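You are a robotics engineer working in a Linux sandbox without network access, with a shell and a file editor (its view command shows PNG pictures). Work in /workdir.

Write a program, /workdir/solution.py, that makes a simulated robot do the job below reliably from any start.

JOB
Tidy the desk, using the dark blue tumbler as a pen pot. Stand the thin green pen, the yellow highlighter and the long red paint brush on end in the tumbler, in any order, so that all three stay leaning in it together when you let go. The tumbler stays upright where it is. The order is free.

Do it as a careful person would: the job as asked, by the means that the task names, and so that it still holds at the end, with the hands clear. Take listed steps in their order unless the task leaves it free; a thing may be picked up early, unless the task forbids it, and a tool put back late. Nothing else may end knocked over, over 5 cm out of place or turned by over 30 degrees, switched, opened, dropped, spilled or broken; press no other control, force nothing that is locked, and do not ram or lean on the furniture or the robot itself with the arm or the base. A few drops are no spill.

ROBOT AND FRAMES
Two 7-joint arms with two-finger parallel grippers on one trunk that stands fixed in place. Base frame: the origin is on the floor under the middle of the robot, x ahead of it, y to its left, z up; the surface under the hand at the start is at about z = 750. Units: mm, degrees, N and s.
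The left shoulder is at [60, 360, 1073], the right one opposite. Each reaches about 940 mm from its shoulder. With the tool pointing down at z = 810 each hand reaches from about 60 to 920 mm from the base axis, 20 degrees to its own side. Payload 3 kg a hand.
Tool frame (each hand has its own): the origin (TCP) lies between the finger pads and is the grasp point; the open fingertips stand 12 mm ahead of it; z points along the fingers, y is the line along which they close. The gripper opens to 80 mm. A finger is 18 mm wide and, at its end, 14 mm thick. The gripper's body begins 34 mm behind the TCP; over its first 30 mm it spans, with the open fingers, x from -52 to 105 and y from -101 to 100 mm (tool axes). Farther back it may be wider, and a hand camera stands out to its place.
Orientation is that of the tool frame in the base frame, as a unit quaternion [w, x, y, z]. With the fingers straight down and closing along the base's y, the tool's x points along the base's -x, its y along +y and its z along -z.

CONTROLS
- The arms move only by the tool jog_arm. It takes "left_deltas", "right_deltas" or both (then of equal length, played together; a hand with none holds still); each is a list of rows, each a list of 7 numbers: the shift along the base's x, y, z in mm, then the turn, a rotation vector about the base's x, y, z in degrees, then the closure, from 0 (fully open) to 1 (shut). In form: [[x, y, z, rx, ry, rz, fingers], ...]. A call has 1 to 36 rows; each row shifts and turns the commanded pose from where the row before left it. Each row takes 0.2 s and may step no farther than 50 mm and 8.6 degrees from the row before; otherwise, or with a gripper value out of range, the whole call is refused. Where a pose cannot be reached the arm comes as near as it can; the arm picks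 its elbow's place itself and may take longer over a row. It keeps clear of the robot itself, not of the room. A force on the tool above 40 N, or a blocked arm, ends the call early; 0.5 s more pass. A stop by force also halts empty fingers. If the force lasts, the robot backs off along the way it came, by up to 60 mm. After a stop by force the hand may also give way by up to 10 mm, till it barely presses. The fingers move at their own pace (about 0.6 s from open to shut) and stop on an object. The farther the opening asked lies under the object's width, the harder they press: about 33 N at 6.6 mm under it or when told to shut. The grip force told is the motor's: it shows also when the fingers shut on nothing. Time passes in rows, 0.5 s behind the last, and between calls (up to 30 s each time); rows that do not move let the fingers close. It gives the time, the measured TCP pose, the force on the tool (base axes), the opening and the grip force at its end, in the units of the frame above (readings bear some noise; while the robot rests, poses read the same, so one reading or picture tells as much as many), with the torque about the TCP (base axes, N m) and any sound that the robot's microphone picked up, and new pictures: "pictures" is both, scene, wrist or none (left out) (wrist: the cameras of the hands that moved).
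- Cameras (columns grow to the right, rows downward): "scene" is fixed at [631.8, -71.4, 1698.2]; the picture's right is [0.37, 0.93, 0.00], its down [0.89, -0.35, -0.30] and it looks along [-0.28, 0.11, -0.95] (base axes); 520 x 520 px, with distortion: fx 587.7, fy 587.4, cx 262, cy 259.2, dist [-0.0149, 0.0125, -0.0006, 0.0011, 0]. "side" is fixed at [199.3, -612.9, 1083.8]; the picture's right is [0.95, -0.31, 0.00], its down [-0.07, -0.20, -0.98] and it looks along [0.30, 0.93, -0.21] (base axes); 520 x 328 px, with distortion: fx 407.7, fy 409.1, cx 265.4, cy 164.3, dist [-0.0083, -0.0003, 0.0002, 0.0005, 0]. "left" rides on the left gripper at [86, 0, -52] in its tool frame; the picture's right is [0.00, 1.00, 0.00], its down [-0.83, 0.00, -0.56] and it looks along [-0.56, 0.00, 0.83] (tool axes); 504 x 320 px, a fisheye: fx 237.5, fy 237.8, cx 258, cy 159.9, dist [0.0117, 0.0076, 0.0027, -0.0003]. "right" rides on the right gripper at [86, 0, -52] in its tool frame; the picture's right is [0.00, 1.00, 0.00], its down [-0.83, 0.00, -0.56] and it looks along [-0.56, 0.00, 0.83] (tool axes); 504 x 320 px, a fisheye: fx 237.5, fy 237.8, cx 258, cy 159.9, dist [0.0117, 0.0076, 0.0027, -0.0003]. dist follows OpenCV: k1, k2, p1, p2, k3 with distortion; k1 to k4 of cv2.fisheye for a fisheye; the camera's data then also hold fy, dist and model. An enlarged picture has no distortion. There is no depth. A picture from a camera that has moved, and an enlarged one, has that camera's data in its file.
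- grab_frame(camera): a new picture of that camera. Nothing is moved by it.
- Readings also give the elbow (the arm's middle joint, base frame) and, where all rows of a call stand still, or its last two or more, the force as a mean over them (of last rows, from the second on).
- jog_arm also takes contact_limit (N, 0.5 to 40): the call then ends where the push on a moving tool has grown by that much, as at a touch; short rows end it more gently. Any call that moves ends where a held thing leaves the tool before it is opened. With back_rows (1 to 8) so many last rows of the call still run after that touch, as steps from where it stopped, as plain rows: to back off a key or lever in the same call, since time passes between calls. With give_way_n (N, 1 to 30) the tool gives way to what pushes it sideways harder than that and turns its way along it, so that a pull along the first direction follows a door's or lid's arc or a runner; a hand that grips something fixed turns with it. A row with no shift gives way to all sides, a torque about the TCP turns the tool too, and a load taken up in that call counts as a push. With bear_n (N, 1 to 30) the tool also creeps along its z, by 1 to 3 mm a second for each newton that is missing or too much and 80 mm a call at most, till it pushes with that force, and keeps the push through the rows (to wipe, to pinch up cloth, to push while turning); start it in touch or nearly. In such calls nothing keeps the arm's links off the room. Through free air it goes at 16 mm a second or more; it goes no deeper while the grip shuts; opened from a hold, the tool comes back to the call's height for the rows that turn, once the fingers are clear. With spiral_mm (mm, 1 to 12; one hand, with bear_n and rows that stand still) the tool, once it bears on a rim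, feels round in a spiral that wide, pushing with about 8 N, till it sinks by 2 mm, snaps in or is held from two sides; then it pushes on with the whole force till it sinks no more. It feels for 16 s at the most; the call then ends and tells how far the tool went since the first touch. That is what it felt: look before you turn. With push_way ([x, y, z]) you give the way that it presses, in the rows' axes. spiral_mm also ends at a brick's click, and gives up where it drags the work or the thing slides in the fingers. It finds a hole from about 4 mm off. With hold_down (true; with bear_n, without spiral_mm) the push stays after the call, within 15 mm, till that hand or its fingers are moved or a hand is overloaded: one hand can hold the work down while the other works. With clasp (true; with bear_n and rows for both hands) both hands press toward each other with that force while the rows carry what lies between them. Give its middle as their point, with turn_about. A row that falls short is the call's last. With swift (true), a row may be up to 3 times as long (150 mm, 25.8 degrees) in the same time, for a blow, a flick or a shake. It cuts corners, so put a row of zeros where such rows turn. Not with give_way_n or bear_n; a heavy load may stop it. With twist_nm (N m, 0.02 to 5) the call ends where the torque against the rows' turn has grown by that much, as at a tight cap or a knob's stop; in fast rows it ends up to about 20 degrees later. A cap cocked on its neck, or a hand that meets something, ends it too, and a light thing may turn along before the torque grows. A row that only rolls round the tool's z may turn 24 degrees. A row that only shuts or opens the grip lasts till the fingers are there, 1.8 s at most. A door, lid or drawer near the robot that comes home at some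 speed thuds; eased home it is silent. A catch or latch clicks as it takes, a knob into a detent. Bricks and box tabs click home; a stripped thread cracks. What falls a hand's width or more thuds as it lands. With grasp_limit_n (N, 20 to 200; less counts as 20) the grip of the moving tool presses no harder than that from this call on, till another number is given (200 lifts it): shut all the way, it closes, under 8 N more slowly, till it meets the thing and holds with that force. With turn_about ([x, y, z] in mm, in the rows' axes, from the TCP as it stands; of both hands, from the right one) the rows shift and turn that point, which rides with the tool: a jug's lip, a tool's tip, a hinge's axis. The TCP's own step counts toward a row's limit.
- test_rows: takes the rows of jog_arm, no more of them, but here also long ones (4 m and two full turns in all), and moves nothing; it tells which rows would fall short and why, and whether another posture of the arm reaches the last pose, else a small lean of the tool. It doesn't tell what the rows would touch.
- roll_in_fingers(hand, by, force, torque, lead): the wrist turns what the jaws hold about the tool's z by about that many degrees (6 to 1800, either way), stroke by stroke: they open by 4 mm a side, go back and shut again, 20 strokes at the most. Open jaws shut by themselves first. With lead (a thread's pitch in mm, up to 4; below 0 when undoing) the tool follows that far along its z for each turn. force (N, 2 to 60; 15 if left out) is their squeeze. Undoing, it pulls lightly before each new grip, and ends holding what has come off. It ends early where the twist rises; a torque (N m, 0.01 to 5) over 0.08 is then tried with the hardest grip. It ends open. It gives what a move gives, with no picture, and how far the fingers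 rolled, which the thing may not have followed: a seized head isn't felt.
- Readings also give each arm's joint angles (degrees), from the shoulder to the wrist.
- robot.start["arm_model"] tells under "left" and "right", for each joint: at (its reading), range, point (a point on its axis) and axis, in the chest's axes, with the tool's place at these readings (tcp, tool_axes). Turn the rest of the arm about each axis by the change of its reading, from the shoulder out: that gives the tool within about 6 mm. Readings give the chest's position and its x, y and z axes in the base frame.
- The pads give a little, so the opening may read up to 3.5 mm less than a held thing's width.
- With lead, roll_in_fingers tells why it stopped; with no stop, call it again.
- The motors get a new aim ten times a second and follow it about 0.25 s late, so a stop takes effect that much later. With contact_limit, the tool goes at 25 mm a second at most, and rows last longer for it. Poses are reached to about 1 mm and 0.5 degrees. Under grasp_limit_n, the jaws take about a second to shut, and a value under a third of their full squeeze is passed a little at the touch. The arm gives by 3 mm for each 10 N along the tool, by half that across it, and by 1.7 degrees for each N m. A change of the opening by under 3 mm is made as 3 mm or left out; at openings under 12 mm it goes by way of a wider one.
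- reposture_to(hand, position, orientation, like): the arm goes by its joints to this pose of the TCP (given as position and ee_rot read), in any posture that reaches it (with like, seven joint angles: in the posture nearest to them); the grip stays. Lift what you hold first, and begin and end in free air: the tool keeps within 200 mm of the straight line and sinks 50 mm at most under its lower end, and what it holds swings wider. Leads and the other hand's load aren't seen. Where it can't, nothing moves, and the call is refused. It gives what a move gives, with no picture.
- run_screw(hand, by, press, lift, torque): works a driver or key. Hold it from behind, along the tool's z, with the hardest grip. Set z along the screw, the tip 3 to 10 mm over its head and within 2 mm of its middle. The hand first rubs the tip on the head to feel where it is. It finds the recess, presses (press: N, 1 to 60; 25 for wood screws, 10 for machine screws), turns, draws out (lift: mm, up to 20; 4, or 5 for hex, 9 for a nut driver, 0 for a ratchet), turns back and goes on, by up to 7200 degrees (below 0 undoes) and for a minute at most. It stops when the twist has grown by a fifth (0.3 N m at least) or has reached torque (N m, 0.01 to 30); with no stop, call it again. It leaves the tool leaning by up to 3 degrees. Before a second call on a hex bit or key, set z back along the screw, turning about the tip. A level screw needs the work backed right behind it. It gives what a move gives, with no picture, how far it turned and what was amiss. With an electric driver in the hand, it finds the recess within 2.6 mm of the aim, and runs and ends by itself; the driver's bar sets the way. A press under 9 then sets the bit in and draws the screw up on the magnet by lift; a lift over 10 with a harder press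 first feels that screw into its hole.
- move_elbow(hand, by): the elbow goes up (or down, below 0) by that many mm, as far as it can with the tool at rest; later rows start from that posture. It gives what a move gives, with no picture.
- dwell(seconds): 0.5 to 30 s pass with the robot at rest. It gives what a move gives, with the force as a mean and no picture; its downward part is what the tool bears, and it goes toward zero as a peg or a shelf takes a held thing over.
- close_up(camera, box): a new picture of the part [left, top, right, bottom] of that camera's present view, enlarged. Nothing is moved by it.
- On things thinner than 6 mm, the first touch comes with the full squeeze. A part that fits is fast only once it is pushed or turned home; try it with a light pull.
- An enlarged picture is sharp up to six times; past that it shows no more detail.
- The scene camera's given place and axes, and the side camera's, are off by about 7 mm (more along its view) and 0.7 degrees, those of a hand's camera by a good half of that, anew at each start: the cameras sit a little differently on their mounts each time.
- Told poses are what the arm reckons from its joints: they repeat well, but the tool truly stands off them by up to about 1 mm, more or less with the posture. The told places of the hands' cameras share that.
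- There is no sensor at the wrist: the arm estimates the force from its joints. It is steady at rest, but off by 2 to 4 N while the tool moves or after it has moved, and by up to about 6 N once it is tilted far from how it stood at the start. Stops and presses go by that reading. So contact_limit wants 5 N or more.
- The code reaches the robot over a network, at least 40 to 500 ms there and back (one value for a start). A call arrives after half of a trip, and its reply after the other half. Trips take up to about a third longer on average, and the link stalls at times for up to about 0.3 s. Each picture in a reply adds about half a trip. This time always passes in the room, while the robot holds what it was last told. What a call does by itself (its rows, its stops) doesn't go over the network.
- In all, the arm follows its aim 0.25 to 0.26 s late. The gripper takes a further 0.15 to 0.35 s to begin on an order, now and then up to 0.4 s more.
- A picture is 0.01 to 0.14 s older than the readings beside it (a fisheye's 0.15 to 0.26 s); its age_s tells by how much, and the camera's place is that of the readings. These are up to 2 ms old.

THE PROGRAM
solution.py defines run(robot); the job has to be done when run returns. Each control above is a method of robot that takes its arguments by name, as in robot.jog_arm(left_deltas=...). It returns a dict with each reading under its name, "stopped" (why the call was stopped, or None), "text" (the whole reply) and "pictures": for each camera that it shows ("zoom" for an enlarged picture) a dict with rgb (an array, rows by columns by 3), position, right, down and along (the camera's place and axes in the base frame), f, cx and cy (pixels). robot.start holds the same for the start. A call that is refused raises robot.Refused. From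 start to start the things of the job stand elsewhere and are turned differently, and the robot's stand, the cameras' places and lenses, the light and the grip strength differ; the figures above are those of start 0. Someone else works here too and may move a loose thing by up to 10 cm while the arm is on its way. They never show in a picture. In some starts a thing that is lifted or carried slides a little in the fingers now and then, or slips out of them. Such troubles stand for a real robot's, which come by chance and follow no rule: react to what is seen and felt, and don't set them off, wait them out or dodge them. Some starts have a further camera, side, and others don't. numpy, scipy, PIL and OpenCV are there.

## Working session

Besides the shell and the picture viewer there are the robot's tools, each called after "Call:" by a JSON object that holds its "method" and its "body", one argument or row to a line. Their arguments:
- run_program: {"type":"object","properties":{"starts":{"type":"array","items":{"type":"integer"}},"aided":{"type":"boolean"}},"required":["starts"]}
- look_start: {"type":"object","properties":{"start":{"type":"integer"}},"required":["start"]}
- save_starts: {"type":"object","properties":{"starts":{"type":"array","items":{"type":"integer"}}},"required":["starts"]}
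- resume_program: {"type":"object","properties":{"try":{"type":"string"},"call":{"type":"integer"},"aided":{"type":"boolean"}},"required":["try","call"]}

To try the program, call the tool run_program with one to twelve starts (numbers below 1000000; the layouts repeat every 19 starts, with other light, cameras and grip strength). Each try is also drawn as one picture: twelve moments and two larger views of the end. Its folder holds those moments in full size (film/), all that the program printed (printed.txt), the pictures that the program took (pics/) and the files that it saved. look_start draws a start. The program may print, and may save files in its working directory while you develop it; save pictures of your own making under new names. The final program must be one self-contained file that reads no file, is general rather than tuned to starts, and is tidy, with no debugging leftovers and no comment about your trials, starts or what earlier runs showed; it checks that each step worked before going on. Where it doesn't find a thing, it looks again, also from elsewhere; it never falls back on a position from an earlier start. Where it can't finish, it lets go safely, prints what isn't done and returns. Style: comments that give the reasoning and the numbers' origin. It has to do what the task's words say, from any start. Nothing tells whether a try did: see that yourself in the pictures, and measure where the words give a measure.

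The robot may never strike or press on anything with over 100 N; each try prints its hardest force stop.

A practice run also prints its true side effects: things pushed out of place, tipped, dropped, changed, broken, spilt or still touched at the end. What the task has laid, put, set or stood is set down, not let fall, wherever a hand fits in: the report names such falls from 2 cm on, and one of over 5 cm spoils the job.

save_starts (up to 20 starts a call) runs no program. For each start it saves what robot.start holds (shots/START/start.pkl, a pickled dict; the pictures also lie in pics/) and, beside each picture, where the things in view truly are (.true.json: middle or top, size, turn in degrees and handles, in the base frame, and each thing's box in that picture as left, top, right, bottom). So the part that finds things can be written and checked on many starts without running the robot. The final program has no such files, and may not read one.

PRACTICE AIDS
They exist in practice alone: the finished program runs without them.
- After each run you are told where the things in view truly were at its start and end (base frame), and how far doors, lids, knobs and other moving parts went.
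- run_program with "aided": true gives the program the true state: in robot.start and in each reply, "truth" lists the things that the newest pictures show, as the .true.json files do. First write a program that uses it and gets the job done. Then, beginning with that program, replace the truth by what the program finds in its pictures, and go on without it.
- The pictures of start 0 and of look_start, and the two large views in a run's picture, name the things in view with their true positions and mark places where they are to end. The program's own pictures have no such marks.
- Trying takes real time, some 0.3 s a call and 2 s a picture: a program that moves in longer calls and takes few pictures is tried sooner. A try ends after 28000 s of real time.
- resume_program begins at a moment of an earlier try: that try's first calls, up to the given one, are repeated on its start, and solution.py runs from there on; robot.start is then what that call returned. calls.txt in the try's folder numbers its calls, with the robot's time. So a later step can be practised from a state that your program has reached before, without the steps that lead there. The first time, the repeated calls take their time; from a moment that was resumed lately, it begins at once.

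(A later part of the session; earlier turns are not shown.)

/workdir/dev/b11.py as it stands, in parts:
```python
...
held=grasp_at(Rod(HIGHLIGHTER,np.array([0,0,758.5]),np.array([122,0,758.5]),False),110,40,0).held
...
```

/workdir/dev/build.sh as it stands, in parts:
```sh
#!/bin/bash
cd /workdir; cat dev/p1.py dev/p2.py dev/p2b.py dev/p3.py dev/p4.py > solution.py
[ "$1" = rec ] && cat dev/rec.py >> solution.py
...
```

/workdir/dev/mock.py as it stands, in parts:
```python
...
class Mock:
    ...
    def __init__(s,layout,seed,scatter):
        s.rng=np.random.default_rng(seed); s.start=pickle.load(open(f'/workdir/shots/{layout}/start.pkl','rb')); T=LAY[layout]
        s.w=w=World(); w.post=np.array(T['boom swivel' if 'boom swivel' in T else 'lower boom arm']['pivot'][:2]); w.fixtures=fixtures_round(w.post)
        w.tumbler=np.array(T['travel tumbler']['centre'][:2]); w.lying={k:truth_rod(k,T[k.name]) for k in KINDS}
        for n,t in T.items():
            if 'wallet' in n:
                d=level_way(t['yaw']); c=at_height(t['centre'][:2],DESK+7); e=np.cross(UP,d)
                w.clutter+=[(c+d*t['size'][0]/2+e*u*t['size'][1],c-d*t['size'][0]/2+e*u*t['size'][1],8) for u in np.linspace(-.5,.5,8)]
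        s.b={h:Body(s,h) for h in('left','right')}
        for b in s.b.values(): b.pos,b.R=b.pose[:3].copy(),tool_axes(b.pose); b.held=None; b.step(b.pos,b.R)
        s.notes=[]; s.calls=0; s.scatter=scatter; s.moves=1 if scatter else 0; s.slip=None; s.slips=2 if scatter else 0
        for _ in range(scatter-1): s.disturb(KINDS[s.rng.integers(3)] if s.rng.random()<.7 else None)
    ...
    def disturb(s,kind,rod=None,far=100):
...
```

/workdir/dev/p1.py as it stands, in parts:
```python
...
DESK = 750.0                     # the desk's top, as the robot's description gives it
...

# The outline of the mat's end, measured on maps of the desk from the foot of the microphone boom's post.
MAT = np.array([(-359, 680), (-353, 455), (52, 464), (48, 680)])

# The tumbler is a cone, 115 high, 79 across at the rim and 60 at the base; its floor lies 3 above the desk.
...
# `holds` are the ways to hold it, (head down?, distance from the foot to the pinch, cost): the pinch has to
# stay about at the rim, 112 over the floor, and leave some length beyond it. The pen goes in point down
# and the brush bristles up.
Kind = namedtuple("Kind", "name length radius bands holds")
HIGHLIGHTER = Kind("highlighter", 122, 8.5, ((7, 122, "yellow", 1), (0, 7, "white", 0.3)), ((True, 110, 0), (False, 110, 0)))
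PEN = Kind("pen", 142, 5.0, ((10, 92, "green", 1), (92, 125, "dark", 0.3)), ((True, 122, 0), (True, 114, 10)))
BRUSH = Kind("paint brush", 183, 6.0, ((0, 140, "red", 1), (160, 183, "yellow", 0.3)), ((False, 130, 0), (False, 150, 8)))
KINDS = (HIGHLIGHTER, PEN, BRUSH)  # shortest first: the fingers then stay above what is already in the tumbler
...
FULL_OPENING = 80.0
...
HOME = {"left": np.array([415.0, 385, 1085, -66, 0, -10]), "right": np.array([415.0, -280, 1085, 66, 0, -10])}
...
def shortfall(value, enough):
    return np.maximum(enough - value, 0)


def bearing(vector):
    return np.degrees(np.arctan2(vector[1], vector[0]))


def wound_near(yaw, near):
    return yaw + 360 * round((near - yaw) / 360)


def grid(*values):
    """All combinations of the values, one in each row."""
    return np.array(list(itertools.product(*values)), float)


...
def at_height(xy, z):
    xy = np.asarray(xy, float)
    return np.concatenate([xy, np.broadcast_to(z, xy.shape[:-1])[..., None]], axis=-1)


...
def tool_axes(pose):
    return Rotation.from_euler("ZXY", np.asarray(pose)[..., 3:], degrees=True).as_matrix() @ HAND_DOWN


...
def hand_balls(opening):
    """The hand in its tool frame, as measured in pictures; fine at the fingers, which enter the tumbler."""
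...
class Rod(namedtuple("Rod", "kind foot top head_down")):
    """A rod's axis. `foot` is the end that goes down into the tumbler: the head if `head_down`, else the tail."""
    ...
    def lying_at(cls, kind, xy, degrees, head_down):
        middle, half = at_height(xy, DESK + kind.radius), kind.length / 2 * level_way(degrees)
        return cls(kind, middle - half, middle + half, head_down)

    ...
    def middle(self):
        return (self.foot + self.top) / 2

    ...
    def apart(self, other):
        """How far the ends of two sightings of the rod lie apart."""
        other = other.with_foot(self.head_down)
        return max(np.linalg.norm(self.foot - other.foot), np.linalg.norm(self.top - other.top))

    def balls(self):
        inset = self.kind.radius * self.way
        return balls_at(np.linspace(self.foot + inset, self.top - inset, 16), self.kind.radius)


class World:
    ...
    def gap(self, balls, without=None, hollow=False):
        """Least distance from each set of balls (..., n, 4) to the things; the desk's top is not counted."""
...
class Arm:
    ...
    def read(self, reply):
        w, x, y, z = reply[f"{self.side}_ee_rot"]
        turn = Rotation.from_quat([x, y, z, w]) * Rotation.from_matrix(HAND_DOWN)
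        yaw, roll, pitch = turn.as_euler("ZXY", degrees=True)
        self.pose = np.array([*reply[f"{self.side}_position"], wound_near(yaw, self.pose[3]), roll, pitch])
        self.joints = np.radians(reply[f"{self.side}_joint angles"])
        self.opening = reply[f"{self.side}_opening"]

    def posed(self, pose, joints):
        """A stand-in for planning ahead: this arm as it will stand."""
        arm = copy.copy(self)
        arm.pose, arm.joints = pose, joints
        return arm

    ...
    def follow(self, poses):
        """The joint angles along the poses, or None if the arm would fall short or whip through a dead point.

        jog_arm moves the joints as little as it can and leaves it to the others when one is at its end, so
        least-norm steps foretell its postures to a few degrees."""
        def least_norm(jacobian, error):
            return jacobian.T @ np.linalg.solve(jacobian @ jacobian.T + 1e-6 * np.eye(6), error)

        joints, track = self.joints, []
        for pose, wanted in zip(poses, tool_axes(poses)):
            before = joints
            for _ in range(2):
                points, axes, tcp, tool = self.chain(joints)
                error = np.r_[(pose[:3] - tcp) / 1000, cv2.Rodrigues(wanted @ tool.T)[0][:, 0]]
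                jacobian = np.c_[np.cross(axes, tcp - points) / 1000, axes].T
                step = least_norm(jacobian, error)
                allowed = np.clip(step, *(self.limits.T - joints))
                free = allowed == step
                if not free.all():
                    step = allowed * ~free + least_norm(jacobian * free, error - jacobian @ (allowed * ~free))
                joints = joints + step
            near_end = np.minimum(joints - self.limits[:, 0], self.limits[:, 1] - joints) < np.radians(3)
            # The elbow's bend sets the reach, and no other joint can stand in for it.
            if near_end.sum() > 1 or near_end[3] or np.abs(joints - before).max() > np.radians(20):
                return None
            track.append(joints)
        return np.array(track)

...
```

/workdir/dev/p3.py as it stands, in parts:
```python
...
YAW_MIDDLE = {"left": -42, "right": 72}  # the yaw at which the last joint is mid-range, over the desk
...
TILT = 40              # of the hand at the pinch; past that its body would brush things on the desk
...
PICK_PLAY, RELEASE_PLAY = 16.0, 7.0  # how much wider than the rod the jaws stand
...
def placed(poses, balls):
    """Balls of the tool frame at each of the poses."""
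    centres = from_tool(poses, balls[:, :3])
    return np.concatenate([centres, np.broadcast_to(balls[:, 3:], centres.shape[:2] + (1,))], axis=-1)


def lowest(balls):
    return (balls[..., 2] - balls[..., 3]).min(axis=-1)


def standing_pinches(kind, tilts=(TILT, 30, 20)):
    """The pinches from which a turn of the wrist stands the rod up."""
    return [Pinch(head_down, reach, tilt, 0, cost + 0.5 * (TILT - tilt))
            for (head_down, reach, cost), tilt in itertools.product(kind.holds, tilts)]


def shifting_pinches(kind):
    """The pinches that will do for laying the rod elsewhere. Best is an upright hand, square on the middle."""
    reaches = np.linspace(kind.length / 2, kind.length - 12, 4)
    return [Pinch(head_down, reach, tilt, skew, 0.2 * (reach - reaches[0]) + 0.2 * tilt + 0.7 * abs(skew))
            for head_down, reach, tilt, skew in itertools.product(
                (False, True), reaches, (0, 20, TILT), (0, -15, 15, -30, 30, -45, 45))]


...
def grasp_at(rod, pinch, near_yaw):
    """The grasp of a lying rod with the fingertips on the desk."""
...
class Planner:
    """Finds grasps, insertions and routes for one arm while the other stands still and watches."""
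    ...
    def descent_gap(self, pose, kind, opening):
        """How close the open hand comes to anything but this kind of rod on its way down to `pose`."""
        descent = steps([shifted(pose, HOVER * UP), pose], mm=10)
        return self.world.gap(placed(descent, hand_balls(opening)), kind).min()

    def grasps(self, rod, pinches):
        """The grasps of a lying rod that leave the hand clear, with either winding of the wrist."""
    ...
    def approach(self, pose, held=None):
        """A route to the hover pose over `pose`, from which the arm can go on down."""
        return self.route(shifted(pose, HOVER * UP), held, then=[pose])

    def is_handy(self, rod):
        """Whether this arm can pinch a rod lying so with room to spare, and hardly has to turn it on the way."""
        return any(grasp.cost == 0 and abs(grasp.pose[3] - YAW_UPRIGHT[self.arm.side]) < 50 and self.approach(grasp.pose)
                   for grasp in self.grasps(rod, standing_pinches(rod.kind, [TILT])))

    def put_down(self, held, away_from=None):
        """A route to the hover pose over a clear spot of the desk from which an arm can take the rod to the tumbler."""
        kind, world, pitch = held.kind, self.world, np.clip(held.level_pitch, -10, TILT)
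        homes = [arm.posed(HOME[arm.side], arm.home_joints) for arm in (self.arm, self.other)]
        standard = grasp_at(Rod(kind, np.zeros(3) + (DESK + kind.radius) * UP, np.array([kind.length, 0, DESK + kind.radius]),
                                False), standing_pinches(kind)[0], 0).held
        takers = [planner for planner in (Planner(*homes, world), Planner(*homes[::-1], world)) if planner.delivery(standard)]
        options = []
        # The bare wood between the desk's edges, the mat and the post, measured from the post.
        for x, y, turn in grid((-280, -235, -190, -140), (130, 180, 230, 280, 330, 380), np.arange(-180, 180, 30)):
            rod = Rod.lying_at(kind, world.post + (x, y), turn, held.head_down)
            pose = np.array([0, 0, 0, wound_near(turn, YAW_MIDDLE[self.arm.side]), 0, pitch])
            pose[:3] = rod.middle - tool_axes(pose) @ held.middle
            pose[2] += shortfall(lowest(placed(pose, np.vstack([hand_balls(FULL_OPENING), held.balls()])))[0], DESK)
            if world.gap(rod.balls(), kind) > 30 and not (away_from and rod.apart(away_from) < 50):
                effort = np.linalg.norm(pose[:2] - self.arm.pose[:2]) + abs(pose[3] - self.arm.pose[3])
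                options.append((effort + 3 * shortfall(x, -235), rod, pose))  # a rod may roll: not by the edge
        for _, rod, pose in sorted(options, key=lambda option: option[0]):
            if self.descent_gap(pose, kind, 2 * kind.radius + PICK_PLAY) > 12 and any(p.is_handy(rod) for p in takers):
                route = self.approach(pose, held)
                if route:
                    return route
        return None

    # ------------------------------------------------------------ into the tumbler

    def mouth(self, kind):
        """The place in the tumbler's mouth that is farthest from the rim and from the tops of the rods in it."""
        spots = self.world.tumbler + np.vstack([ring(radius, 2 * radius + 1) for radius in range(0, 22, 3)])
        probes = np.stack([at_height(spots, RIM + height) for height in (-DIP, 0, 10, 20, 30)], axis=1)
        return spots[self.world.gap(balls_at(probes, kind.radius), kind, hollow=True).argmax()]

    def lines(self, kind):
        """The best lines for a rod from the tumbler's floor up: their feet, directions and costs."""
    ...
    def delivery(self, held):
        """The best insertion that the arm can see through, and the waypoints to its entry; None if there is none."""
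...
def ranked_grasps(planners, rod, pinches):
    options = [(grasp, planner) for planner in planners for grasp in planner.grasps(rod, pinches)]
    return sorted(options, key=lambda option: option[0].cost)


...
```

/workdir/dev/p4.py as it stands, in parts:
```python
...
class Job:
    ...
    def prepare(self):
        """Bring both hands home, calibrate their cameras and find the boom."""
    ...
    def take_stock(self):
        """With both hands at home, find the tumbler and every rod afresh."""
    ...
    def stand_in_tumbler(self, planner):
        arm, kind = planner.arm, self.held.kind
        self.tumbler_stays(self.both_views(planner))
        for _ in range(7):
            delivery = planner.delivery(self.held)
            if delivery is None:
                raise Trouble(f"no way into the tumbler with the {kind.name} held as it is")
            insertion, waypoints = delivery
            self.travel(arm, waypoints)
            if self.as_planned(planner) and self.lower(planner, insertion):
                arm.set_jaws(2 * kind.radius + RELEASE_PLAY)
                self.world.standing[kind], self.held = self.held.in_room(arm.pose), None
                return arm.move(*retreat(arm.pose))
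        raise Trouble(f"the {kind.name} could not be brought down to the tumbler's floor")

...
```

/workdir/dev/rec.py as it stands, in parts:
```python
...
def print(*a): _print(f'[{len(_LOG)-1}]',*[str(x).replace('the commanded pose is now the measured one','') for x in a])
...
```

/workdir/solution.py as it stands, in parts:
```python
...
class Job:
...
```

```bash
cd /workdir; python3 - <<'E'
p='dev/mock.py'; s=open(p).read()
a=s.index("        for n,t in T.items():\n            if 'wallet'"); b=s.index("        s.b={h:Body")
s=s[:a]+"""        a,b,c,d=at_height(w.post+np.array([(71,349),(15,390),(-45,309),(12,268)]),DESK+7)
        w.clutter=[(a+u*(d-a),b+u*(c-b),8) for u in np.linspace(0,1,8)]
"""+s[b:]
open(p,'w').write(s)
E
export OMP_NUM_THREADS=1 OPENBLAS_NUM_THREADS=1; (timeout 550 python3 dev/mock.py 0 0:10 > /tmp/a.txt 2>&1 &  timeout 550 python3 dev/mock.py 0 10:19 > /tmp/b.txt 2>&1; wait); cat /tmp/a.txt /tmp/b.txt | grep -v '^Done\|^====='
```

```text
  > stand highlighter left [505. 129. 765.  -7.   0.  30.] [  0. 110.  30.   0.] cost 5 1 3.0s
    in [-48.  -1. -47.] cost 25 [-26.  30.  52. 123. -34.  -4.   1.]
  > stand pen left [393.  20. 765. 108.   0.  40.] [  1. 122.  40.   0.] cost 0 1 2.6s
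    in [-48.  -8. -43.] cost 19 [-99. -23. 120. 117.  83.  37. -80.]
  > stand paint brush left [461. 180. 765.  -0.   0.  40.] [  0. 130.  40.   0.] cost 0 1 2.7s
    in [-48.   2. -39.] cost 19 [-35.  28.  63. 121. -43.  11.   8.]
RESULT 0 OK errands 3 shifts 0 bad 0 calls 181 cpu 12
  > stand highlighter left [367. -21. 765. -69.   0.  40.] [  0. 110.  40.   0.] cost 0 1 5.2s
    in [-60.   0. -40.] cost 8 [-16.  -5.  37. 139.  68.  28. -96.]
  > stand pen right [433. -30. 765. 121.   0.  40.] [  1. 122.  40.   0.] cost 0 1 4.5s
    in [ 72.  -9. -45.] cost 19 [ 12.  26.  38. 116.  -6.  -0. -29.]
  > stand paint brush right [327. 205. 764. 172.   0.  20.] [  0. 130.  20.   0.] cost 10 1 18.5s
    in [ 84.   5. -58.] cost 19 [ -7.  39.  61. 107.  44.  13. -87.]
RESULT 1 OK errands 3 shifts 0 bad 0 calls 182 cpu 32
  > stand highlighter right [491. 172. 765. 124.   0.  40.] [  1. 110.  40.   0.] cost 0 1 2.9s
    in [ 72.   2. -40.] cost 19 [-28.   8.  67. 132.  55.  20. -83.]
  > stand pen right [355.  17. 764. -74.   0.  20.] [  1. 122.  20.   0.] cost 19 1 2.5s
    in [ 72.  -3. -56.] cost 16 [-47.  39.  75. 140. -48. -11. -11.]
  > stand paint brush left [483. 259. 765.   9.   0.  40.] [  0. 130.  40.   0.] cost 0 1 2.1s
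    in [-72.   6. -42.] cost 14 [  4.   0.  41. 134.  69.  14. -93.]
RESULT 2 OK errands 3 shifts 0 bad 0 calls 182 cpu 11
  > stand highlighter left [ 303.   55.  765. -162.    0.   40.] [  0. 110.  40.   0.] cost 0 1 2.2s
    in [-60.   0. -40.] cost 9 [ 10.  -4.  35. 140.  73.  12. -83.]
  > stand pen right [ 372. -177.  765.  -92.    0.   40.] [  1. 122.  40.   0.] cost 0 1 3.9s
    in [ 96.   6. -40.] cost 17 [ -3.   4.  40. 128.  53.  44. -95.]
  > SHIFT paint brush right [371. 130. 762.   0.   0.   0.] [ 0. 92.  0.  0.] cost 0 1 1.5s
  > stand paint brush right [405. 186. 765.  38.   0.  40.] [  0. 130.  40.   0.] cost 0 1 3.3s
    in [ 72.  -9. -47.] cost 21 [-60.  22. 110. 151.  29. -11. -64.]
RESULT 3 OK errands 4 shifts 1 bad 0 calls 218 cpu 16
  > stand pen left [374.  31. 764.  60.   0.  20.] [  1. 114.  20.   0.] cost 32 1 63.8s
    in [-60.   0. -55.] cost 12 [-45.  27.  67. 142. -48. -18.   2.]
  > SHIFT highlighter left [ 577. -100.  762.  -49.    0.    0.] [  1. 110.   0. -15.] cost 20 1 7.5s
  > stand highlighter left [387.   3. 765. 124.   0.  40.] [  0. 110.  40.   0.] cost 0 3 5.0s
    in [-72.   3. -36.] cost 36 [-116.    0.  151.  136.   57.   23.  -87.]
  > stand paint brush left [410. 131. 764.   1.   0.  20.] [  0. 130.  20.   0.] cost 10 3 1.0s
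    in [-60.  -7. -63.] cost 20 [-61.  49.  89. 149.   1. -17. -51.]
RESULT 4 OK errands 4 shifts 1 bad 0 calls 221 cpu 85
  > stand highlighter left [ 538.  -45.  765. -157.    0.   40.] [  0. 110.  40.   0.] cost 0 1 3.6s
    in [-60.   0. -40.] cost 8 [ -4.  -9.  25. 144.  70.  29. -97.]
  > stand pen right [335. 181. 765. 186.   0.  40.] [  1. 122.  40.   0.] cost 0 1 1.7s
    in [ 96.  -7. -45.] cost 17 [ -1.  30.  55. 113.  25.  16. -79.]
  > SHIFT paint brush left [440.  74. 762.  -4.   0.   0.] [ 0. 92.  0.  0.] cost 0 1 1.8s
  > stand paint brush left [460.  38. 765. -29.   0.  40.] [  0. 150.  40.   0.] cost 8 1 5.3s
    in [-48.   0. -40.] cost 20 [ -9. -17.  34. 146.  69.  24. -81.]
RESULT 5 OK errands 4 shifts 1 bad 0 calls 215 cpu 17
  > SHIFT highlighter left [559. -37. 762. -53.   0.   0.] [ 0. 61.  0.  0.] cost 0 1 3.2s
  > stand highlighter right [530. -95. 765.  61.   0.  40.] [  1. 110.  40.   0.] cost 3 1 6.5s
    in [ 84.   5. -40.] cost 22 [ -1.  -3.  45. 137.  66.  32. -92.]
  > stand pen right [ 343. -147.  765.  -90.    0.   40.] [  1. 122.  40.   0.] cost 0 1 2.1s
    in [ 72.  -7. -44.] cost 13 [  16.  -11.   38.  144.   92.   13. -105.]
  > stand paint brush right [376. 146. 765. 188.   0.  40.] [  0. 150.  40.   0.] cost 18 3 1.0s
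    in [ 96.   1. -60.] cost 9 [ -12.  -14.   40.  143.   86.   62. -124.]
RESULT 6 OK errands 4 shifts 1 bad 0 calls 216 cpu 18
  > stand highlighter left [ 442.  -70.  765. -176.    0.   40.] [  1. 110.  40.   0.] cost 0 1 3.3s
    in [-60.   0. -40.] cost 7 [ -14.   -9.   25.  143.   67.   35. -102.]
  > stand pen right [442.  96. 765. 171.   0.  40.] [  1. 122.  40.   0.] cost 0 1 2.9s
    in [ 96.  -9. -48.] cost 21 [  9.  37.  49. 103.  22.  14. -78.]
  > stand paint brush left [411. 179. 764.   0.   0.  20.] [  0. 130.  20.   0.] cost 10 1 1.7s
    in [-36.  -5. -64.] cost 28 [  -6.  -12.   15.  147.  120.   32. -130.]
RESULT 7 OK errands 3 shifts 0 bad 0 calls 181 cpu 11
  > stand highlighter right [502. -56. 765. 124.   0.  40.] [  0. 110.  40.   0.] cost 0 1 5.4s
    in [ 60.  -3. -38.] cost 16 [-16.  22.  47. 119.  15.  13. -51.]
  > stand pen right [424. -68. 765. -65.   0.  40.] [  1. 122.  40.   0.] cost 0 1 2.9s
    in [ 48.   3. -39.] cost 17 [-40.  35.  66. 120. -34.  13.  -3.]
  > stand paint brush left [461.  80. 765.  -0.   0.  40.] [  0. 130.  40.   0.] cost 0 1 4.3s
    in [-72.   6. -42.] cost 14 [-23.  45.  64. 108. -39.  17. -19.]
RESULT 8 OK errands 3 shifts 0 bad 0 calls 182 cpu 16
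  > stand highlighter right [489. -41. 765. 152.   0.  40.] [  1. 110.  40.   0.] cost 0 1 4.8s
    in [ 60.   0. -40.] cost 7 [ 10.  27.  35. 112.  -0.   8. -23.]
  > SHIFT pen left [ 410.   95.  762. -127.    0.    0.] [ 0. 71.  0.  0.] cost 0 1 1.6s
  > stand pen right [438.  55. 765. 119.   0.  40.] [  1. 122.  40.   0.] cost 0 1 2.5s
    in [ 96.  -5. -40.] cost 22 [ -8.  30.  54. 109.  17.  28. -75.]
  > SHIFT paint brush left [460. 204. 762.  -6.   0.   0.] [ 0. 92.  0.  0.] cost 0 1 1.7s
  > stand paint brush left [519. -11. 765. -30.   0.  40.] [  0. 150.  40.   0.] cost 11 1 2.3s
    in [-60.   7. -42.] cost 13 [-28.  -6.  57. 135.  70.  21. -93.]
RESULT 9 OK errands 5 shifts 2 bad 0 calls 248 cpu 19
  > stand highlighter left [ 378.  -90.  765. -152.    0.   40.] [  0. 110.  40.   0.] cost 0 1 1.8s
    in [-60.   0. -40.] cost 12 [-22.  12.  60. 131.  44.   9. -68.]
  > stand pen right [376.  27. 765. 195.   0.  40.] [  1. 122.  40.   0.] cost 0 1 2.5s
    in [ 96.  -7. -45.] cost 14 [   8.    9.   27.  123.   61.   37. -112.]
  > stand paint brush right [511. 175. 765.   8.   0.  30.] [  0. 130.  30.   0.] cost 5 3 8.8s
    in [ 60.  -5. -52.] cost 16 [-25.  25.  65. 133.   1. -13. -36.]
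RESULT 10 OK errands 3 shifts 0 bad 0 calls 182 cpu 16
  > stand highlighter right [ 437. -184.  765.  -76.    0.   40.] [  1. 110.  40.   0.] cost 9 1 3.1s
    in [ 60.   0. -37.] cost 15 [-27.   5.  68. 136.  46.  10. -63.]
  > stand pen left [ 473.  198.  765. -166.    0.   40.] [  1. 122.  40.   0.] cost 0 1 2.5s
    in [-96.   7. -45.] cost 15 [  20.   -0.   17.  133.   69.   37. -116.]
  > stand paint brush left [421. 105. 764. -92.   0.  20.] [  0. 130.  20.   0.] cost 10 1 3.6s
    in [-96.  -5. -62.] cost 26 [  -1.    8.   30.  127.   78.   54. -119.]
RESULT 11 OK errands 3 shifts 0 bad 0 calls 182 cpu 13
  > stand highlighter left [439.  58. 765. -81.   0.  30.] [  0. 110.  30.   0.] cost 5 1 2.3s
    in [-96.   2. -48.] cost 22 [-27.  46.  74. 119.  -7.  19. -61.]
  > stand pen left [ 344.   39.  765. -110.    0.   40.] [  1. 122.  40.   0.] cost 0 1 3.5s
    in [-84.  -2. -39.] cost 9 [-28.  43.  74. 117. -25.  24. -32.]
  > stand paint brush left [560. 142. 765.  53.   0.  30.] [  0. 130.  30.   0.] cost 5 1 5.3s
    in [-60. -10. -58.] cost 22 [-14.  30.  45. 122. -69. -20.  39.]
RESULT 12 OK errands 3 shifts 0 bad 0 calls 181 cpu 15
!! left hand hits by 7 at [  97.  233. 1108.] from the tumbler
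  > stand highlighter right [593. -50. 765. 118.   0.  40.] [  0. 110.  40.   0.] cost 0 1 1.1s
    in [ 60.   0. -40.] cost 15 [ 19.   4.  40. 138.  51.  -1. -54.]
  > stand pen left [ 326. -129.  765. -137.    0.   40.] [  1. 122.  40.   0.] cost 0 1 1.5s
    in [-96.  -8. -40.] cost 19 [-73.  51. 102. 147. -19.  36. -49.]
  > stand paint brush right [458. 170. 765.  -1.   0.  40.] [  0. 150.  40.   0.] cost 10 1 0.9s
    in [ 72.   0. -40.] cost 18 [ 19.  -3.  37. 135.  56.  15. -66.]
RESULT 13 OK errands 3 shifts 0 bad 1 calls 184 cpu 7
  > stand highlighter right [ 439. -155.  765.  169.    0.   40.] [  0. 110.  40.   0.] cost 0 1 11.9s
    in [ 60.  -0. -40.] cost 16 [-24.  13.  64. 133.  37.   6. -60.]
  > stand pen left [ 402. -109.  765. -172.    0.   40.] [  1. 122.  40.   0.] cost 0 1 2.0s
    in [-96.   7. -45.] cost 11 [ -21.    6.   56.  129.   61.   36. -114.]
  > stand paint brush right [474. 163. 765.   9.   0.  40.] [  0. 130.  40.   0.] cost 0 1 6.0s
    in [ 48.   3. -36.] cost 19 [-31.  15.  66. 131.  -5.   8. -13.]
RESULT 14 OK errands 3 shifts 0 bad 0 calls 183 cpu 23
  > SHIFT highlighter left [ 534.  -70.  762. -135.    0.    0.] [ 1. 61.  0.  0.] cost 0 1 8.7s
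  > stand highlighter right [511. -40. 765.  90.   0.  40.] [  0. 110.  40.   0.] cost 0 1 2.5s
    in [ 96.  -2. -38.] cost 21 [ -2.  43.  58. 101. -12.  28. -48.]
  > SHIFT pen left [ 462.   49.  762. -162.    0.    0.] [ 0. 71.  0.  0.] cost 0 1 1.7s
  > stand pen right [464.  45. 765.  29.   0.  40.] [  1. 122.  40.   0.] cost 1 1 2.5s
    in [ 60.   0. -39.] cost 17 [  6.  33.  44. 105. -35.  14.   9.]
  > stand paint brush right [380. 186. 764. -11.   0.  20.] [  0. 130.  20.   0.] cost 10 3 4.0s
    in [ 72.  -0. -58.] cost 17 [-114.  -26.  160.  102.  101.   25. -107.]
RESULT 15 OK errands 5 shifts 2 bad 0 calls 246 cpu 26
  > stand highlighter right [ 466. -118.  765.  169.    0.   40.] [  0. 110.  40.   0.] cost 17 1 1.6s
    in [ 60.  -0. -40.] cost 6 [ 10.   1.  29. 135.  66.  14. -82.]
  > SHIFT pen left [ 342.   24.  762. -153.    0.    0.] [ 0. 71.  0.  0.] cost 0 1 3.5s
  > stand pen right [459. 138. 765.  27.   0.  40.] [  1. 122.  40.   0.] cost 0 1 3.6s
    in [ 48.   0. -37.] cost 16 [-22.  -2.  63. 139.  49.   8. -53.]
  > stand paint brush right [388. 179. 765.  22.   0.  40.] [  0. 130.  40.   0.] cost 0 1 3.9s
    in [ 48.   3. -43.] cost 20 [-65.  14. 105. 144.  33.  -3. -45.]
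RESULT 16 OK errands 4 shifts 1 bad 0 calls 217 cpu 18
!! left hand hits by 2 at [ -76.  286. 1156.] from the tumbler
  > stand highlighter right [ 461. -203.  765. -104.    0.   40.] [  0. 110.  40.   0.] cost 0 1 4.1s
    in [ 36.   1. -37.] cost 23 [-118.  -16.  151.  122.   51.   11.  -47.]
  > stand pen left [487. -32. 764. -38.   0.  20.] [  1. 122.  20.   0.] cost 11 1 2.6s
    in [-84.   9. -64.] cost 29 [-38.  60.  79. 124.  -5.   1. -74.]
  > stand paint brush right [383. 174. 765. 162.   0.  40.] [  0. 150.  40.   0.] cost 8 1 6.7s
    in [ 60.  -7. -58.] cost 20 [-56.  36.  87. 143.   3. -15. -54.]
RESULT 17 OK errands 3 shifts 0 bad 1 calls 182 cpu 17
  > stand highlighter right [416. -69. 765. -81.   0.  40.] [  0. 110.  40.   0.] cost 0 1 2.3s
    in [ 60.  -0. -40.] cost 12 [-99.  -8. 145. 130.  69.  13. -76.]
  > SHIFT pen right [498. -82. 762. 141.   0.   0.] [ 0. 91.  0.  0.] cost 4 3 16.1s
  > stand pen right [411. 187. 765.  34.   0.  40.] [  1. 122.  40.   0.] cost 0 1 2.5s
    in [ 48.   8. -43.] cost 19 [-96.  -4. 142. 132.  78.   9. -72.]
  > stand paint brush right [ 358. -105.  765.  -94.    0.   40.] [  0. 150.  40.   0.] cost 8 1 10.0s
    in [ 72.  -6. -59.] cost 11 [-55.  40.  98. 151.  15. -17. -65.]
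RESULT 18 OK errands 4 shifts 1 bad 0 calls 219 cpu 40
```

```bash
cd /workdir; cat > dev/c2.py <<'E'
__name__='x'
exec(open('/workdir/dev/mock.py').read())
seed=int(sys.argv[2]); M=Mock(seed%19,seed,int(sys.argv[1])); job=Job(M); job.prepare(); job.take_stock(); w=job.world
print('post',w.post,'tumbler',w.tumbler,[(k.name,r.middle,round(bearing(r.way))) for k,r in w.lying.items()])
kind=KINDS[int(sys.argv[3])]; rod=w.lying[kind]
n=0
for g,p in ranked_grasps(job.planners,rod,shifting_pinches(kind)):
    r=p.approach(g.pose)
    if r:
        t=time.time(); pd=r.end.put_down(g.held,rod)
        print(p.arm.side,g.pose,np.array(g.pinch,float),'%.0f'%g.cost,pd and pd.waypoints[-1],'%.1f'%(time.time()-t)); n+=1
        if n>3: break
std=grasp_at(rod,standing_pinches(kind)[0],0).held
for p in job.planners:
    print(p.arm.side,'delivery',bool(p.delivery(std)))
    for x in(-280,-235,-190,-140):
        line=''
        for y in(130,180,230,280,330,380):
            for turn in range(-180,180,30):
                r=Rod.lying_at(kind,w.post+(x,y),turn,False)
                line+='.' if w.gap(r.balls(),kind)<30 else 'H' if p.is_handy(r) else '-'
            line+=' '
        print(x,line)
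E
export OMP_NUM_THREADS=1; python3 dev/c2.py 0 4 0
```

```text
post [ 649. -216.] tumbler [522.  51.] [('highlighter', array([537., -72., 758.]), 144), ('pen', array([352.,  -6., 755.]), -120), ('paint brush', array([372., 130., 756.]), -1)]
left [ 576. -100.  762.  -36.    0.    0.] [  1. 110.   0.   0.  10.] 10 None 6.8
left [563. -91. 762. -36.   0.   0.] [ 1. 94.  0.  0.  7.] 16 None 7.3
left [ 576. -100.  762.  -51.    0.    0.] [  1. 110.   0. -15.  20.] 20 None 6.6
left [537. -72. 762. 114.   0.   0.] [  0.  61.   0. -30.  21.] 21 None 6.7
left delivery True
-280 .--....--... ............ ............ ............ ............ ............ 
-235 -----.-----. ..-.....-... ............ ............ ............ ............ 
-190 ------------ -..----..--- ....-.....-. ............ ............ ............ 
-140 ------------ -....--....- ............ ............ ............ .....-.....- 
right delivery True
-280 .--....--... ............ ............ ............ ............ ............ 
-235 -----.-----. ..-.....-... ............ ............ ............ ............ 
-190 ------------ -..----..--- ....-.....-. ............ ............ ............ 
-140 ------------ -....--....- ............ ............ ............ .....-.....- 
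```

```bash
cd /workdir; python3 - <<'E'
p='dev/p1.py'; s=open(p).read()
s=s.replace('''# The outline of the mat's end, measured on maps of the desk from the foot of the microphone boom's post.
MAT = np.array([(-359, 680), (-353, 455), (52, 464), (48, 680)])
''','''# Outlines measured on maps of the desk, from the foot of the microphone boom's post: the mat's end, and the desk's.
MAT = np.array([(-359, 680), (-353, 455), (52, 464), (48, 680)])
DESK_END = np.array([(-415, 680), (-380, 300), (-325, 100), (-305, 45), (-260, 12), (300, 10), (300, 680)])
''')
s=s.replace('''((True, 122, 0), (True, 114, 10)))''','''((True, 122, 0), (True, 114, 10), (False, 114, 20)))''')
s=s.replace('''The pen goes in point down
# and the brush bristles up.''','''The pen goes in point down if
# it can, and the brush always bristles up.''')
open(p,'w').write(s)
p='dev/p3.py'; s=open(p).read()
a=s.index("    def is_handy(self, rod):"); b=s.index("    # ------------------------------------------------------------ into the tumbler")
s=s[:a]+'''    def is_handy(self, rod):
        """Whether this arm can pinch a rod lying so, with room to spare, and take it to the tumbler."""
        for grasp in self.grasps(rod, [pinch for pinch in standing_pinches(rod.kind) if pinch.cost <= 5]):
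            route = grasp.cost <= 5 and self.approach(grasp.pose)
            if route and route.end.delivery(grasp.held):
                return True
        return False

    def free_spots(self, held):
        """Where on the bare wood the held rod could lie, nearest first: the rod there and the hand's pose."""
        kind, post, spots = held.kind, self.world.post, []
        balls = np.vstack([hand_balls(FULL_OPENING), held.balls()])
        for x, y, turn in grid(np.arange(-310, -139, 34), np.arange(90, 411, 40), np.arange(-180, 180, 30)):
            rod = Rod.lying_at(kind, post + (x, y), turn, held.head_down)
            inside = min(cv2.pointPolygonTest(np.float32(DESK_END), end[:2] - post, True) for end in (rod.foot, rod.top))
            room = self.world.gap(rod.balls(), kind)
            if inside > 25 and room > 20:
                pose = np.array([0, 0, 0, wound_near(turn, YAW_MIDDLE[self.arm.side]), 0, np.clip(held.level_pitch, -10, TILT)])
                pose[:3] = rod.middle - tool_axes(pose) @ held.middle
                pose[2] += shortfall(lowest(placed(pose, balls))[0], DESK)
                effort = np.linalg.norm(pose[:2] - self.arm.pose[:2]) + abs(pose[3] - self.arm.pose[3])
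                spots.append((effort + 4 * shortfall(inside, 70) + 4 * shortfall(room, 35), rod, pose))  # it may roll
        return [spot[1:] for spot in sorted(spots, key=lambda spot: spot[0])]

    def put_down(self, held, away_from=None):
        """A route to the hover pose over a clear spot of the desk from which an arm can take the rod to the tumbler."""
        kind = held.kind
        homes = [arm.posed(HOME[arm.side], arm.home_joints) for arm in (self.arm, self.other)]
        usual = grasp_at(Rod.lying_at(kind, (0, 0), 0, False), standing_pinches(kind)[0], 0).held
        takers = [taker for taker in (Planner(*homes, self.world), Planner(*homes[::-1], self.world)) if taker.delivery(usual)]
        for rod, pose in self.free_spots(held) if takers else ():
            if not (away_from and rod.apart(away_from) < 50) and self.descent_gap(pose, kind, 2 * kind.radius + PICK_PLAY) > 12:
                route = any(taker.is_handy(rod) for taker in takers) and self.approach(pose, held)
                if route:
                    return route
        return None

'''+s[b:]
open(p,'w').write(s)
E
export OMP_NUM_THREADS=1 OPENBLAS_NUM_THREADS=1; (timeout 570 python3 dev/mock.py 0 0:10 > /tmp/a.txt 2>&1 &  timeout 570 python3 dev/mock.py 0 10:19 > /tmp/b.txt 2>&1; wait); cat /tmp/a.txt /tmp/b.txt | grep  'RESULT\|SHIFT\|Stopped\|Fetch\|!!\|Error'
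```

```text
RESULT 0 OK errands 3 shifts 0 bad 0 calls 181 cpu 11
RESULT 1 OK errands 3 shifts 0 bad 0 calls 182 cpu 32
RESULT 2 OK errands 3 shifts 0 bad 0 calls 182 cpu 13
  > SHIFT paint brush right [371. 130. 762.   0.   0.   0.] [ 0. 92.  0.  0.] cost 0 1 2.3s
RESULT 3 OK errands 4 shifts 1 bad 0 calls 215 cpu 20
  > SHIFT highlighter left [ 576. -100.  762.  -36.    0.    0.] [  1. 110.   0.   0.] cost 10 1 4.0s
RESULT 4 OK errands 4 shifts 1 bad 0 calls 213 cpu 16
  > SHIFT paint brush left [440.  74. 762.  -4.   0.   0.] [ 0. 92.  0.  0.] cost 0 1 2.3s
RESULT 5 OK errands 4 shifts 1 bad 0 calls 215 cpu 17
  > SHIFT highlighter left [559. -37. 762. -53.   0.   0.] [ 0. 61.  0.  0.] cost 0 1 14.6s
RESULT 6 OK errands 4 shifts 1 bad 0 calls 214 cpu 35
RESULT 7 OK errands 3 shifts 0 bad 0 calls 181 cpu 11
RESULT 8 OK errands 3 shifts 0 bad 0 calls 182 cpu 16
  > SHIFT paint brush left [461. 202. 762.  -4.   0.   0.] [ 0. 92.  0.  0.] cost 0 3 3.6s
RESULT 9 OK errands 4 shifts 1 bad 0 calls 215 cpu 24
RESULT 10 OK errands 3 shifts 0 bad 0 calls 182 cpu 16
RESULT 11 OK errands 3 shifts 0 bad 0 calls 182 cpu 13
RESULT 12 OK errands 3 shifts 0 bad 0 calls 181 cpu 15
!! left hand hits by 7 at [  97.  233. 1108.] from the tumbler
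RESULT 13 OK errands 3 shifts 0 bad 1 calls 184 cpu 7
RESULT 14 OK errands 3 shifts 0 bad 0 calls 183 cpu 23
  > SHIFT highlighter left [ 534.  -70.  762. -135.    0.    0.] [ 1. 61.  0.  0.] cost 0 1 13.6s
RESULT 15 OK errands 4 shifts 1 bad 0 calls 215 cpu 34
!! right fell short q=[ -52.  -46.  121.  161.   -8.  -33. -113.]
Fetching the pen: the right hand fell short of its aim
RESULT 16 OK errands 4 shifts 0 bad 1 calls 205 cpu 19
!! left hand hits by 2 at [ -76.  286. 1156.] from the tumbler
RESULT 17 OK errands 3 shifts 0 bad 1 calls 182 cpu 17
  > SHIFT pen left [ 513.  -94.  762. -219.    0.    0.] [ 0. 71.  0.  0.] cost 0 3 14.8s
RESULT 18 OK errands 4 shifts 1 bad 0 calls 217 cpu 41
```

```bash
cd /workdir; python3 - <<'E'
p='dev/p1.py'; s=open(p).read()
s=s.replace('''            # The elbow's bend sets the reach, and no other joint can stand in for it.
            if near_end.sum() > 1 or near_end[3] or''','''            # The others can stand in for one joint that rolls, but hardly for one that bends (every second one).
            if near_end.sum() > 1 or near_end[1::2].any() or''')
open(p,'w').write(s)
E
export OMP_NUM_THREADS=1 OPENBLAS_NUM_THREADS=1; (timeout 1500 python3 dev/mock.py 3 100:119 > /tmp/a.txt 2>&1 &  timeout 1500 python3 dev/mock.py 3 119:138 > /tmp/b.txt 2>&1; wait); cat /tmp/a.txt /tmp/b.txt | grep  'RESULT\|Stopped\|Fetch\|!!\|Error\|On ' | grep -v "left the tool\|not where it was"
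```

```text
Still running in the background as job /tmp/bash_jobs.1000/2f464736df23 (pid 3565).
```

```bash
cat /tmp/bash_jobs.1000/2f464736df23/stdout
```

```text
RESULT 100 OK errands 6 shifts 2 bad 0 calls 271 cpu 51
RESULT 101 OK errands 5 shifts 1 bad 0 calls 246 cpu 54
RESULT 102 OK errands 4 shifts 0 bad 0 calls 207 cpu 16
RESULT 103 OK errands 5 shifts 0 bad 0 calls 237 cpu 21
RESULT 104 OK errands 6 shifts 1 bad 0 calls 269 cpu 26
RESULT 105 OK errands 5 shifts 1 bad 0 calls 252 cpu 53
RESULT 106 OK errands 4 shifts 0 bad 0 calls 211 cpu 24
!! right hand hits by 3 at [  13.   -8. 1032.] from the tumbler
RESULT 107 OK errands 5 shifts 1 bad 1 calls 244 cpu 29
!! left hand hits by 7 at [ 122.  261. 1108.] from the tumbler
Stopped: what is left on the desk is out of reach or hemmed in
RESULT 108 FAIL errands 4 shifts 2 bad 1 calls 187 cpu 38
!! left hand hits by 2 at [ -14.   52. 1147.] from the tumbler
Stopped: no free way home for the left hand
RESULT 109 OK errands 7 shifts 2 bad 1 calls 295 cpu 37
RESULT 110 OK errands 5 shifts 1 bad 0 calls 237 cpu 26
Stopped: what is left on the desk is out of reach or hemmed in
RESULT 111 FAIL errands 3 shifts 0 bad 0 calls 159 cpu 10
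!! left hand hits by 2 at [ -76.  286. 1156.] from the tumbler
RESULT 112 OK errands 4 shifts 0 bad 1 calls 206 cpu 17
RESULT 113 OK errands 7 shifts 2 bad 0 calls 305 cpu 19
RESULT 114 OK errands 4 shifts 0 bad 0 calls 206 cpu 9
RESULT 115 OK errands 7 shifts 1 bad 0 calls 307 cpu 30
RESULT 116 OK errands 5 shifts 0 bad 0 calls 235 cpu 12
RESULT 117 OK errands 6 shifts 1 bad 0 calls 268 cpu 16
RESULT 118 OK errands 6 shifts 2 bad 0 calls 267 cpu 24
RESULT 119 OK errands 6 shifts 1 bad 0 calls 275 cpu 79
RESULT 120 OK errands 5 shifts 2 bad 0 calls 247 cpu 45
RESULT 121 OK errands 9 shifts 4 bad 0 calls 373 cpu 41
RESULT 122 OK errands 6 shifts 0 bad 0 calls 270 cpu 48
RESULT 123 OK errands 7 shifts 2 bad 0 calls 301 cpu 64
RESULT 124 OK errands 4 shifts 1 bad 0 calls 208 cpu 27
RESULT 125 OK errands 8 shifts 3 bad 0 calls 338 cpu 25
Stopped: no free way home for the left hand
RESULT 126 OK errands 6 shifts 1 bad 0 calls 262 cpu 32
!! left hand hits by 7 at [ 145.  207. 1108.] from the tumbler
!! left links hit by 2
!! left links hit by 10
Stopped: no free way home for the left hand
RESULT 127 FAIL errands 1 shifts 1 bad 3 calls 53 cpu 7
RESULT 128 OK errands 4 shifts 0 bad 0 calls 221 cpu 18
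Fetching the highlighter: no way into the tumbler with the highlighter held as it is
RESULT 129 OK errands 5 shifts 1 bad 0 calls 247 cpu 27
RESULT 130 OK errands 6 shifts 0 bad 0 calls 268 cpu 26
!! left hand hits by 2 at [ -76.  286. 1156.] from the tumbler
RESULT 131 OK errands 5 shifts 1 bad 1 calls 240 cpu 40
RESULT 132 OK errands 6 shifts 0 bad 0 calls 269 cpu 20
RESULT 133 OK errands 6 shifts 0 bad 0 calls 266 cpu 13
RESULT 134 OK errands 6 shifts 0 bad 0 calls 278 cpu 21
RESULT 135 OK errands 5 shifts 1 bad 0 calls 251 cpu 21
RESULT 136 OK errands 6 shifts 1 bad 0 calls 278 cpu 17
RESULT 137 OK errands 6 shifts 3 bad 0 calls 264 cpu 21
```

```bash
cd /workdir; for s in 108 109 111 126 127; do cat /tmp/a.txt /tmp/b.txt | awk "/^===== $s /,/^RESULT $s /"; done
```

```text
===== 108 layout 13
   tumbler moved to [-260.  324.]
   paint brush now at [-195.  467.] -6
!! left hand hits by 7 at [ 122.  261. 1108.] from the tumbler
  > SHIFT highlighter left [609. -77. 764. 117.   0.  20.] [ 0. 77. 20.  0.] cost 7 1 9.9s
   highlighter now at [ -3. 150.] 105
Fetching the highlighter: the held thing left the tool
  > SHIFT highlighter left [639. -85. 762. 105.   0.   0.] [ 0. 94.  0.  0.] cost 8 1 6.7s
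Fetching the highlighter: the highlighter is not where it was seen
  > stand pen left [ 325. -130.  765. -137.    0.   40.] [  1. 122.  40.   0.] cost 0 1 3.8s
    in [-96.  -1. -37.] cost 2 [ 164.   25. -131.  147.   70.   57. -108.]
  > stand paint brush left [494. 197. 765.  -5.   0.  40.] [  0. 130.  40.   0.] cost 0 1 7.2s
    in [-144.    3.  -36.] cost 33 [ 164.   15. -135.  137.   45.   76. -138.]
Stopped: what is left on the desk is out of reach or hemmed in
Not done; not seen standing in the tumbler: highlighter
RESULT 108 FAIL errands 4 shifts 2 bad 1 calls 187 cpu 38
===== 109 layout 14
   highlighter now at [-163.   49.] -176
   paint brush now at [-176.  476.] 4
  > SHIFT highlighter right [ 487. -217.  762.    4.    0.    0.] [ 1. 61.  0.  0.] cost 0 1 3.9s
  > stand highlighter right [ 462. -173.  765.  175.    0.   40.] [  0. 110.  40.   0.] cost 0 1 4.4s
    in [ 60.  -0. -29.] cost 14 [-15.  10.  52. 129.  13.  19. -36.]
  > stand pen left [ 401. -109.  765. -172.    0.   40.] [  1. 122.  40.   0.] cost 0 1 2.3s
   pen now at [-226.  214.] 11
Fetching the pen: the pen is not where it was seen
  > stand pen left [ 374.  -61.  765. -169.    0.   40.] [  1. 122.  40.   0.] cost 0 1 1.3s
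    in [-96.   7. -45.] cost 14 [  -1.    4.   35.  128.   64.   38. -115.]
  > SHIFT paint brush left [474. 211. 762.   4.   0.   0.] [ 0. 92.  0.  0.] cost 0 1 7.1s
  > stand paint brush right [475. 165. 765.  29.   0.  30.] [  0. 130.  30.   0.] cost 5 1 4.5s
   paint brush now at [-193.  422.] 15
Fetching the paint brush: the held thing left the tool
  > stand paint brush left [493. 166. 765.  15.   0.  30.] [  0. 130.  30.   0.] cost 5 1 5.2s
    in [-84.  -3. -51.] cost 21 [ -36.   12.   71.  128.   63.   32. -103.]
!! left hand hits by 2 at [ -14.   52. 1147.] from the tumbler
Stopped: no free way home for the left hand
Done: all three stand in the tumbler.
RESULT 109 OK errands 7 shifts 2 bad 1 calls 295 cpu 37
===== 111 layout 16
   paint brush now at [-232.  435.] 37
   highlighter now at [-84. 117.] 161
  > stand pen left [ 303.    4.  765. -153.    0.   40.] [  0. 114.  40.   0.] cost 20 3 2.4s
   pen now at [-271.  260.] 171
Fetching the pen: the pen is not where it was seen
  > stand pen right [335.  52. 765. 171.   0.  40.] [  0. 114.  40.   0.] cost 20 1 1.9s
    in [ 84.  -1. -41.] cost 1 [  -3.    1.   37.  132.   63.   33. -101.]
  > stand paint brush left [448. 243. 765.  38.   0.  30.] [  0. 130.  30.   0.] cost 5 1 3.4s
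    in [-72.   7. -49.] cost 8 [   4.    6.   43.  128.   88.   12. -113.]
Stopped: what is left on the desk is out of reach or hemmed in
Not done; not seen standing in the tumbler: highlighter
RESULT 111 FAIL errands 3 shifts 0 bad 0 calls 159 cpu 10
===== 126 layout 12
   highlighter now at [-188.  345.] -68
   paint brush now at [-97. 274.] 55
  > stand highlighter left [443. 174. 765. 113.   0.  40.] [  1. 110.  40.   0.] cost 0 1 2.0s
   highlighter now at [-192.  287.] -99
Fetching the highlighter: the highlighter is not where it was seen
  > stand highlighter right [467. 120. 765.  81.   0.  40.] [  1. 110.  40.   0.] cost 0 1 1.6s
    in [ 60.   0. -40.] cost 9 [-69.  22.  97. 145.  12.   5. -49.]
  > stand pen left [ 344.   39.  765. -110.    0.   40.] [  1. 122.  40.   0.] cost 0 3 1.9s
    in [-96.   7. -45.] cost 20 [-28.  36.  74. 124.   4.  15. -69.]
  > SHIFT paint brush left [554.  57. 762.  56.   0.   0.] [ 0. 92.  0.  0.] cost 0 1 9.9s
  > stand paint brush right [525. 113. 765.  59.   0.  30.] [  0. 130.  30.   0.] cost 5 1 6.5s
   paint brush now at [-142.  330.] 62
Fetching the paint brush: the held thing left the tool
  > stand paint brush left [526. 149. 765.  62.   0.  30.] [  0. 130.  30.   0.] cost 5 1 2.7s
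    in [-48.   7. -52.] cost 26 [  -3.   19.   45.  116. -112.    7.   91.]
Stopped: no free way home for the left hand
Done: all three stand in the tumbler.
RESULT 126 OK errands 6 shifts 1 bad 0 calls 262 cpu 32
===== 127 layout 13
   pen now at [-246.  258.] 58
   tumbler moved to [-283.  378.]
!! left hand hits by 7 at [ 145.  207. 1108.] from the tumbler
  > SHIFT highlighter left [608. -79. 764. 118.   0.  20.] [ 0. 77. 20.  0.] cost 7 1 6.5s
   highlighter now at [ 25. 162.] 118
Fetching the highlighter: the highlighter is not where it was seen
!! left links hit by 2
!! left links hit by 10
Stopped: no free way home for the left hand
Not done; not seen standing in the tumbler: highlighter, pen, paint brush
RESULT 127 FAIL errands 1 shifts 1 bad 3 calls 53 cpu 7
```

```bash
cd /workdir; cat > dev/c3.py <<'E'
__name__='x'
exec(open('/workdir/dev/mock.py').read())
import io,contextlib
cases=[]
for lay in range(int(sys.argv[1]),19,2):
    with contextlib.redirect_stdout(io.StringIO()):
        M=Mock(lay,lay,0); job=Job(M); job.prepare(); job.take_stock()
    w=job.world; orig=dict(M.w.lying); n=bad=0
    for kind in KINDS:
        for rep in range(25):
            M.w.lying=dict(orig)
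            with contextlib.redirect_stdout(io.StringIO()): M.disturb(kind)
            rod=M.w.lying[kind]; w.lying={kind:rod}; n+=1
            easy=[p for p in shifting_pinches(kind) if p.cost<5]
            ok=any(p.approach(g.pose) for g,p in ranked_grasps(job.planners,rod,easy))
            if not ok:
                G=ranked_grasps(job.planners,rod,shifting_pinches(kind)); ok=any(p.approach(g.pose) for g,p in G)
            if not ok: bad+=1; cases.append((lay,kind.name,rod.foot,rod.top)); print(lay,kind.name,'rel post',rod.middle[:2]-w.post,'rel tumbler',rod.middle[:2]-w.tumbler,'%.0f'%bearing(rod.way),'grasps',len(G),flush=True)
    print('layout',lay,bad,'of',n,flush=True)
pickle.dump(cases,open(f'/tmp/cases{sys.argv[1]}.pkl','wb'))
E
export OMP_NUM_THREADS=1 OPENBLAS_NUM_THREADS=1; (timeout 560 python3 dev/c3.py 0 > /tmp/a.txt 2>&1 &  timeout 560 python3 dev/c3.py 1 > /tmp/b.txt 2>&1; wait); cat /tmp/a.txt /tmp/b.txt
```

```text
layout 0 0 of 75
layout 2 0 of 75
layout 4 0 of 75
layout 6 0 of 75
layout 8 0 of 75
layout 10 0 of 75
layout 12 0 of 75
layout 14 0 of 75
16 highlighter rel post [-61. 116.] rel tumbler [ 70. -69.] 172 grasps 0
16 highlighter rel post [-100.  106.] rel tumbler [ 32. -78.] 169 grasps 0
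16 highlighter rel post [-54. 119.] rel tumbler [ 78. -66.] -169 grasps 6
16 highlighter rel post [-98. 133.] rel tumbler [ 34. -52.] -166 grasps 6
layout 16 4 of 75
layout 18 0 of 75
layout 1 0 of 75
layout 3 0 of 75
5 highlighter rel post [ 15. 233.] rel tumbler [ 134. -158.] -167 grasps 76
layout 5 1 of 75
layout 7 0 of 75
layout 9 0 of 75
11 highlighter rel post [-173.  162.] rel tumbler [-33. -36.] 132 grasps 0
11 highlighter rel post [-169.  137.] rel tumbler [-30. -62.] 125 grasps 12
layout 11 2 of 75
13 highlighter rel post [-37. 262.] rel tumbler [199. -95.] 145 grasps 0
13 highlighter rel post [ 33. 191.] rel tumbler [ 269. -166.] 99 grasps 23
13 highlighter rel post [ 40. 204.] rel tumbler [ 275. -153.] 131 grasps 23
13 highlighter rel post [ 49. 136.] rel tumbler [ 285. -221.] 123 grasps 23
13 highlighter rel post [ 16. 190.] rel tumbler [ 252. -166.] 99 grasps 76
13 highlighter rel post [ 20. 159.] rel tumbler [ 256. -197.] 96 grasps 53
layout 13 6 of 75
layout 15 0 of 75
layout 17 0 of 75
```

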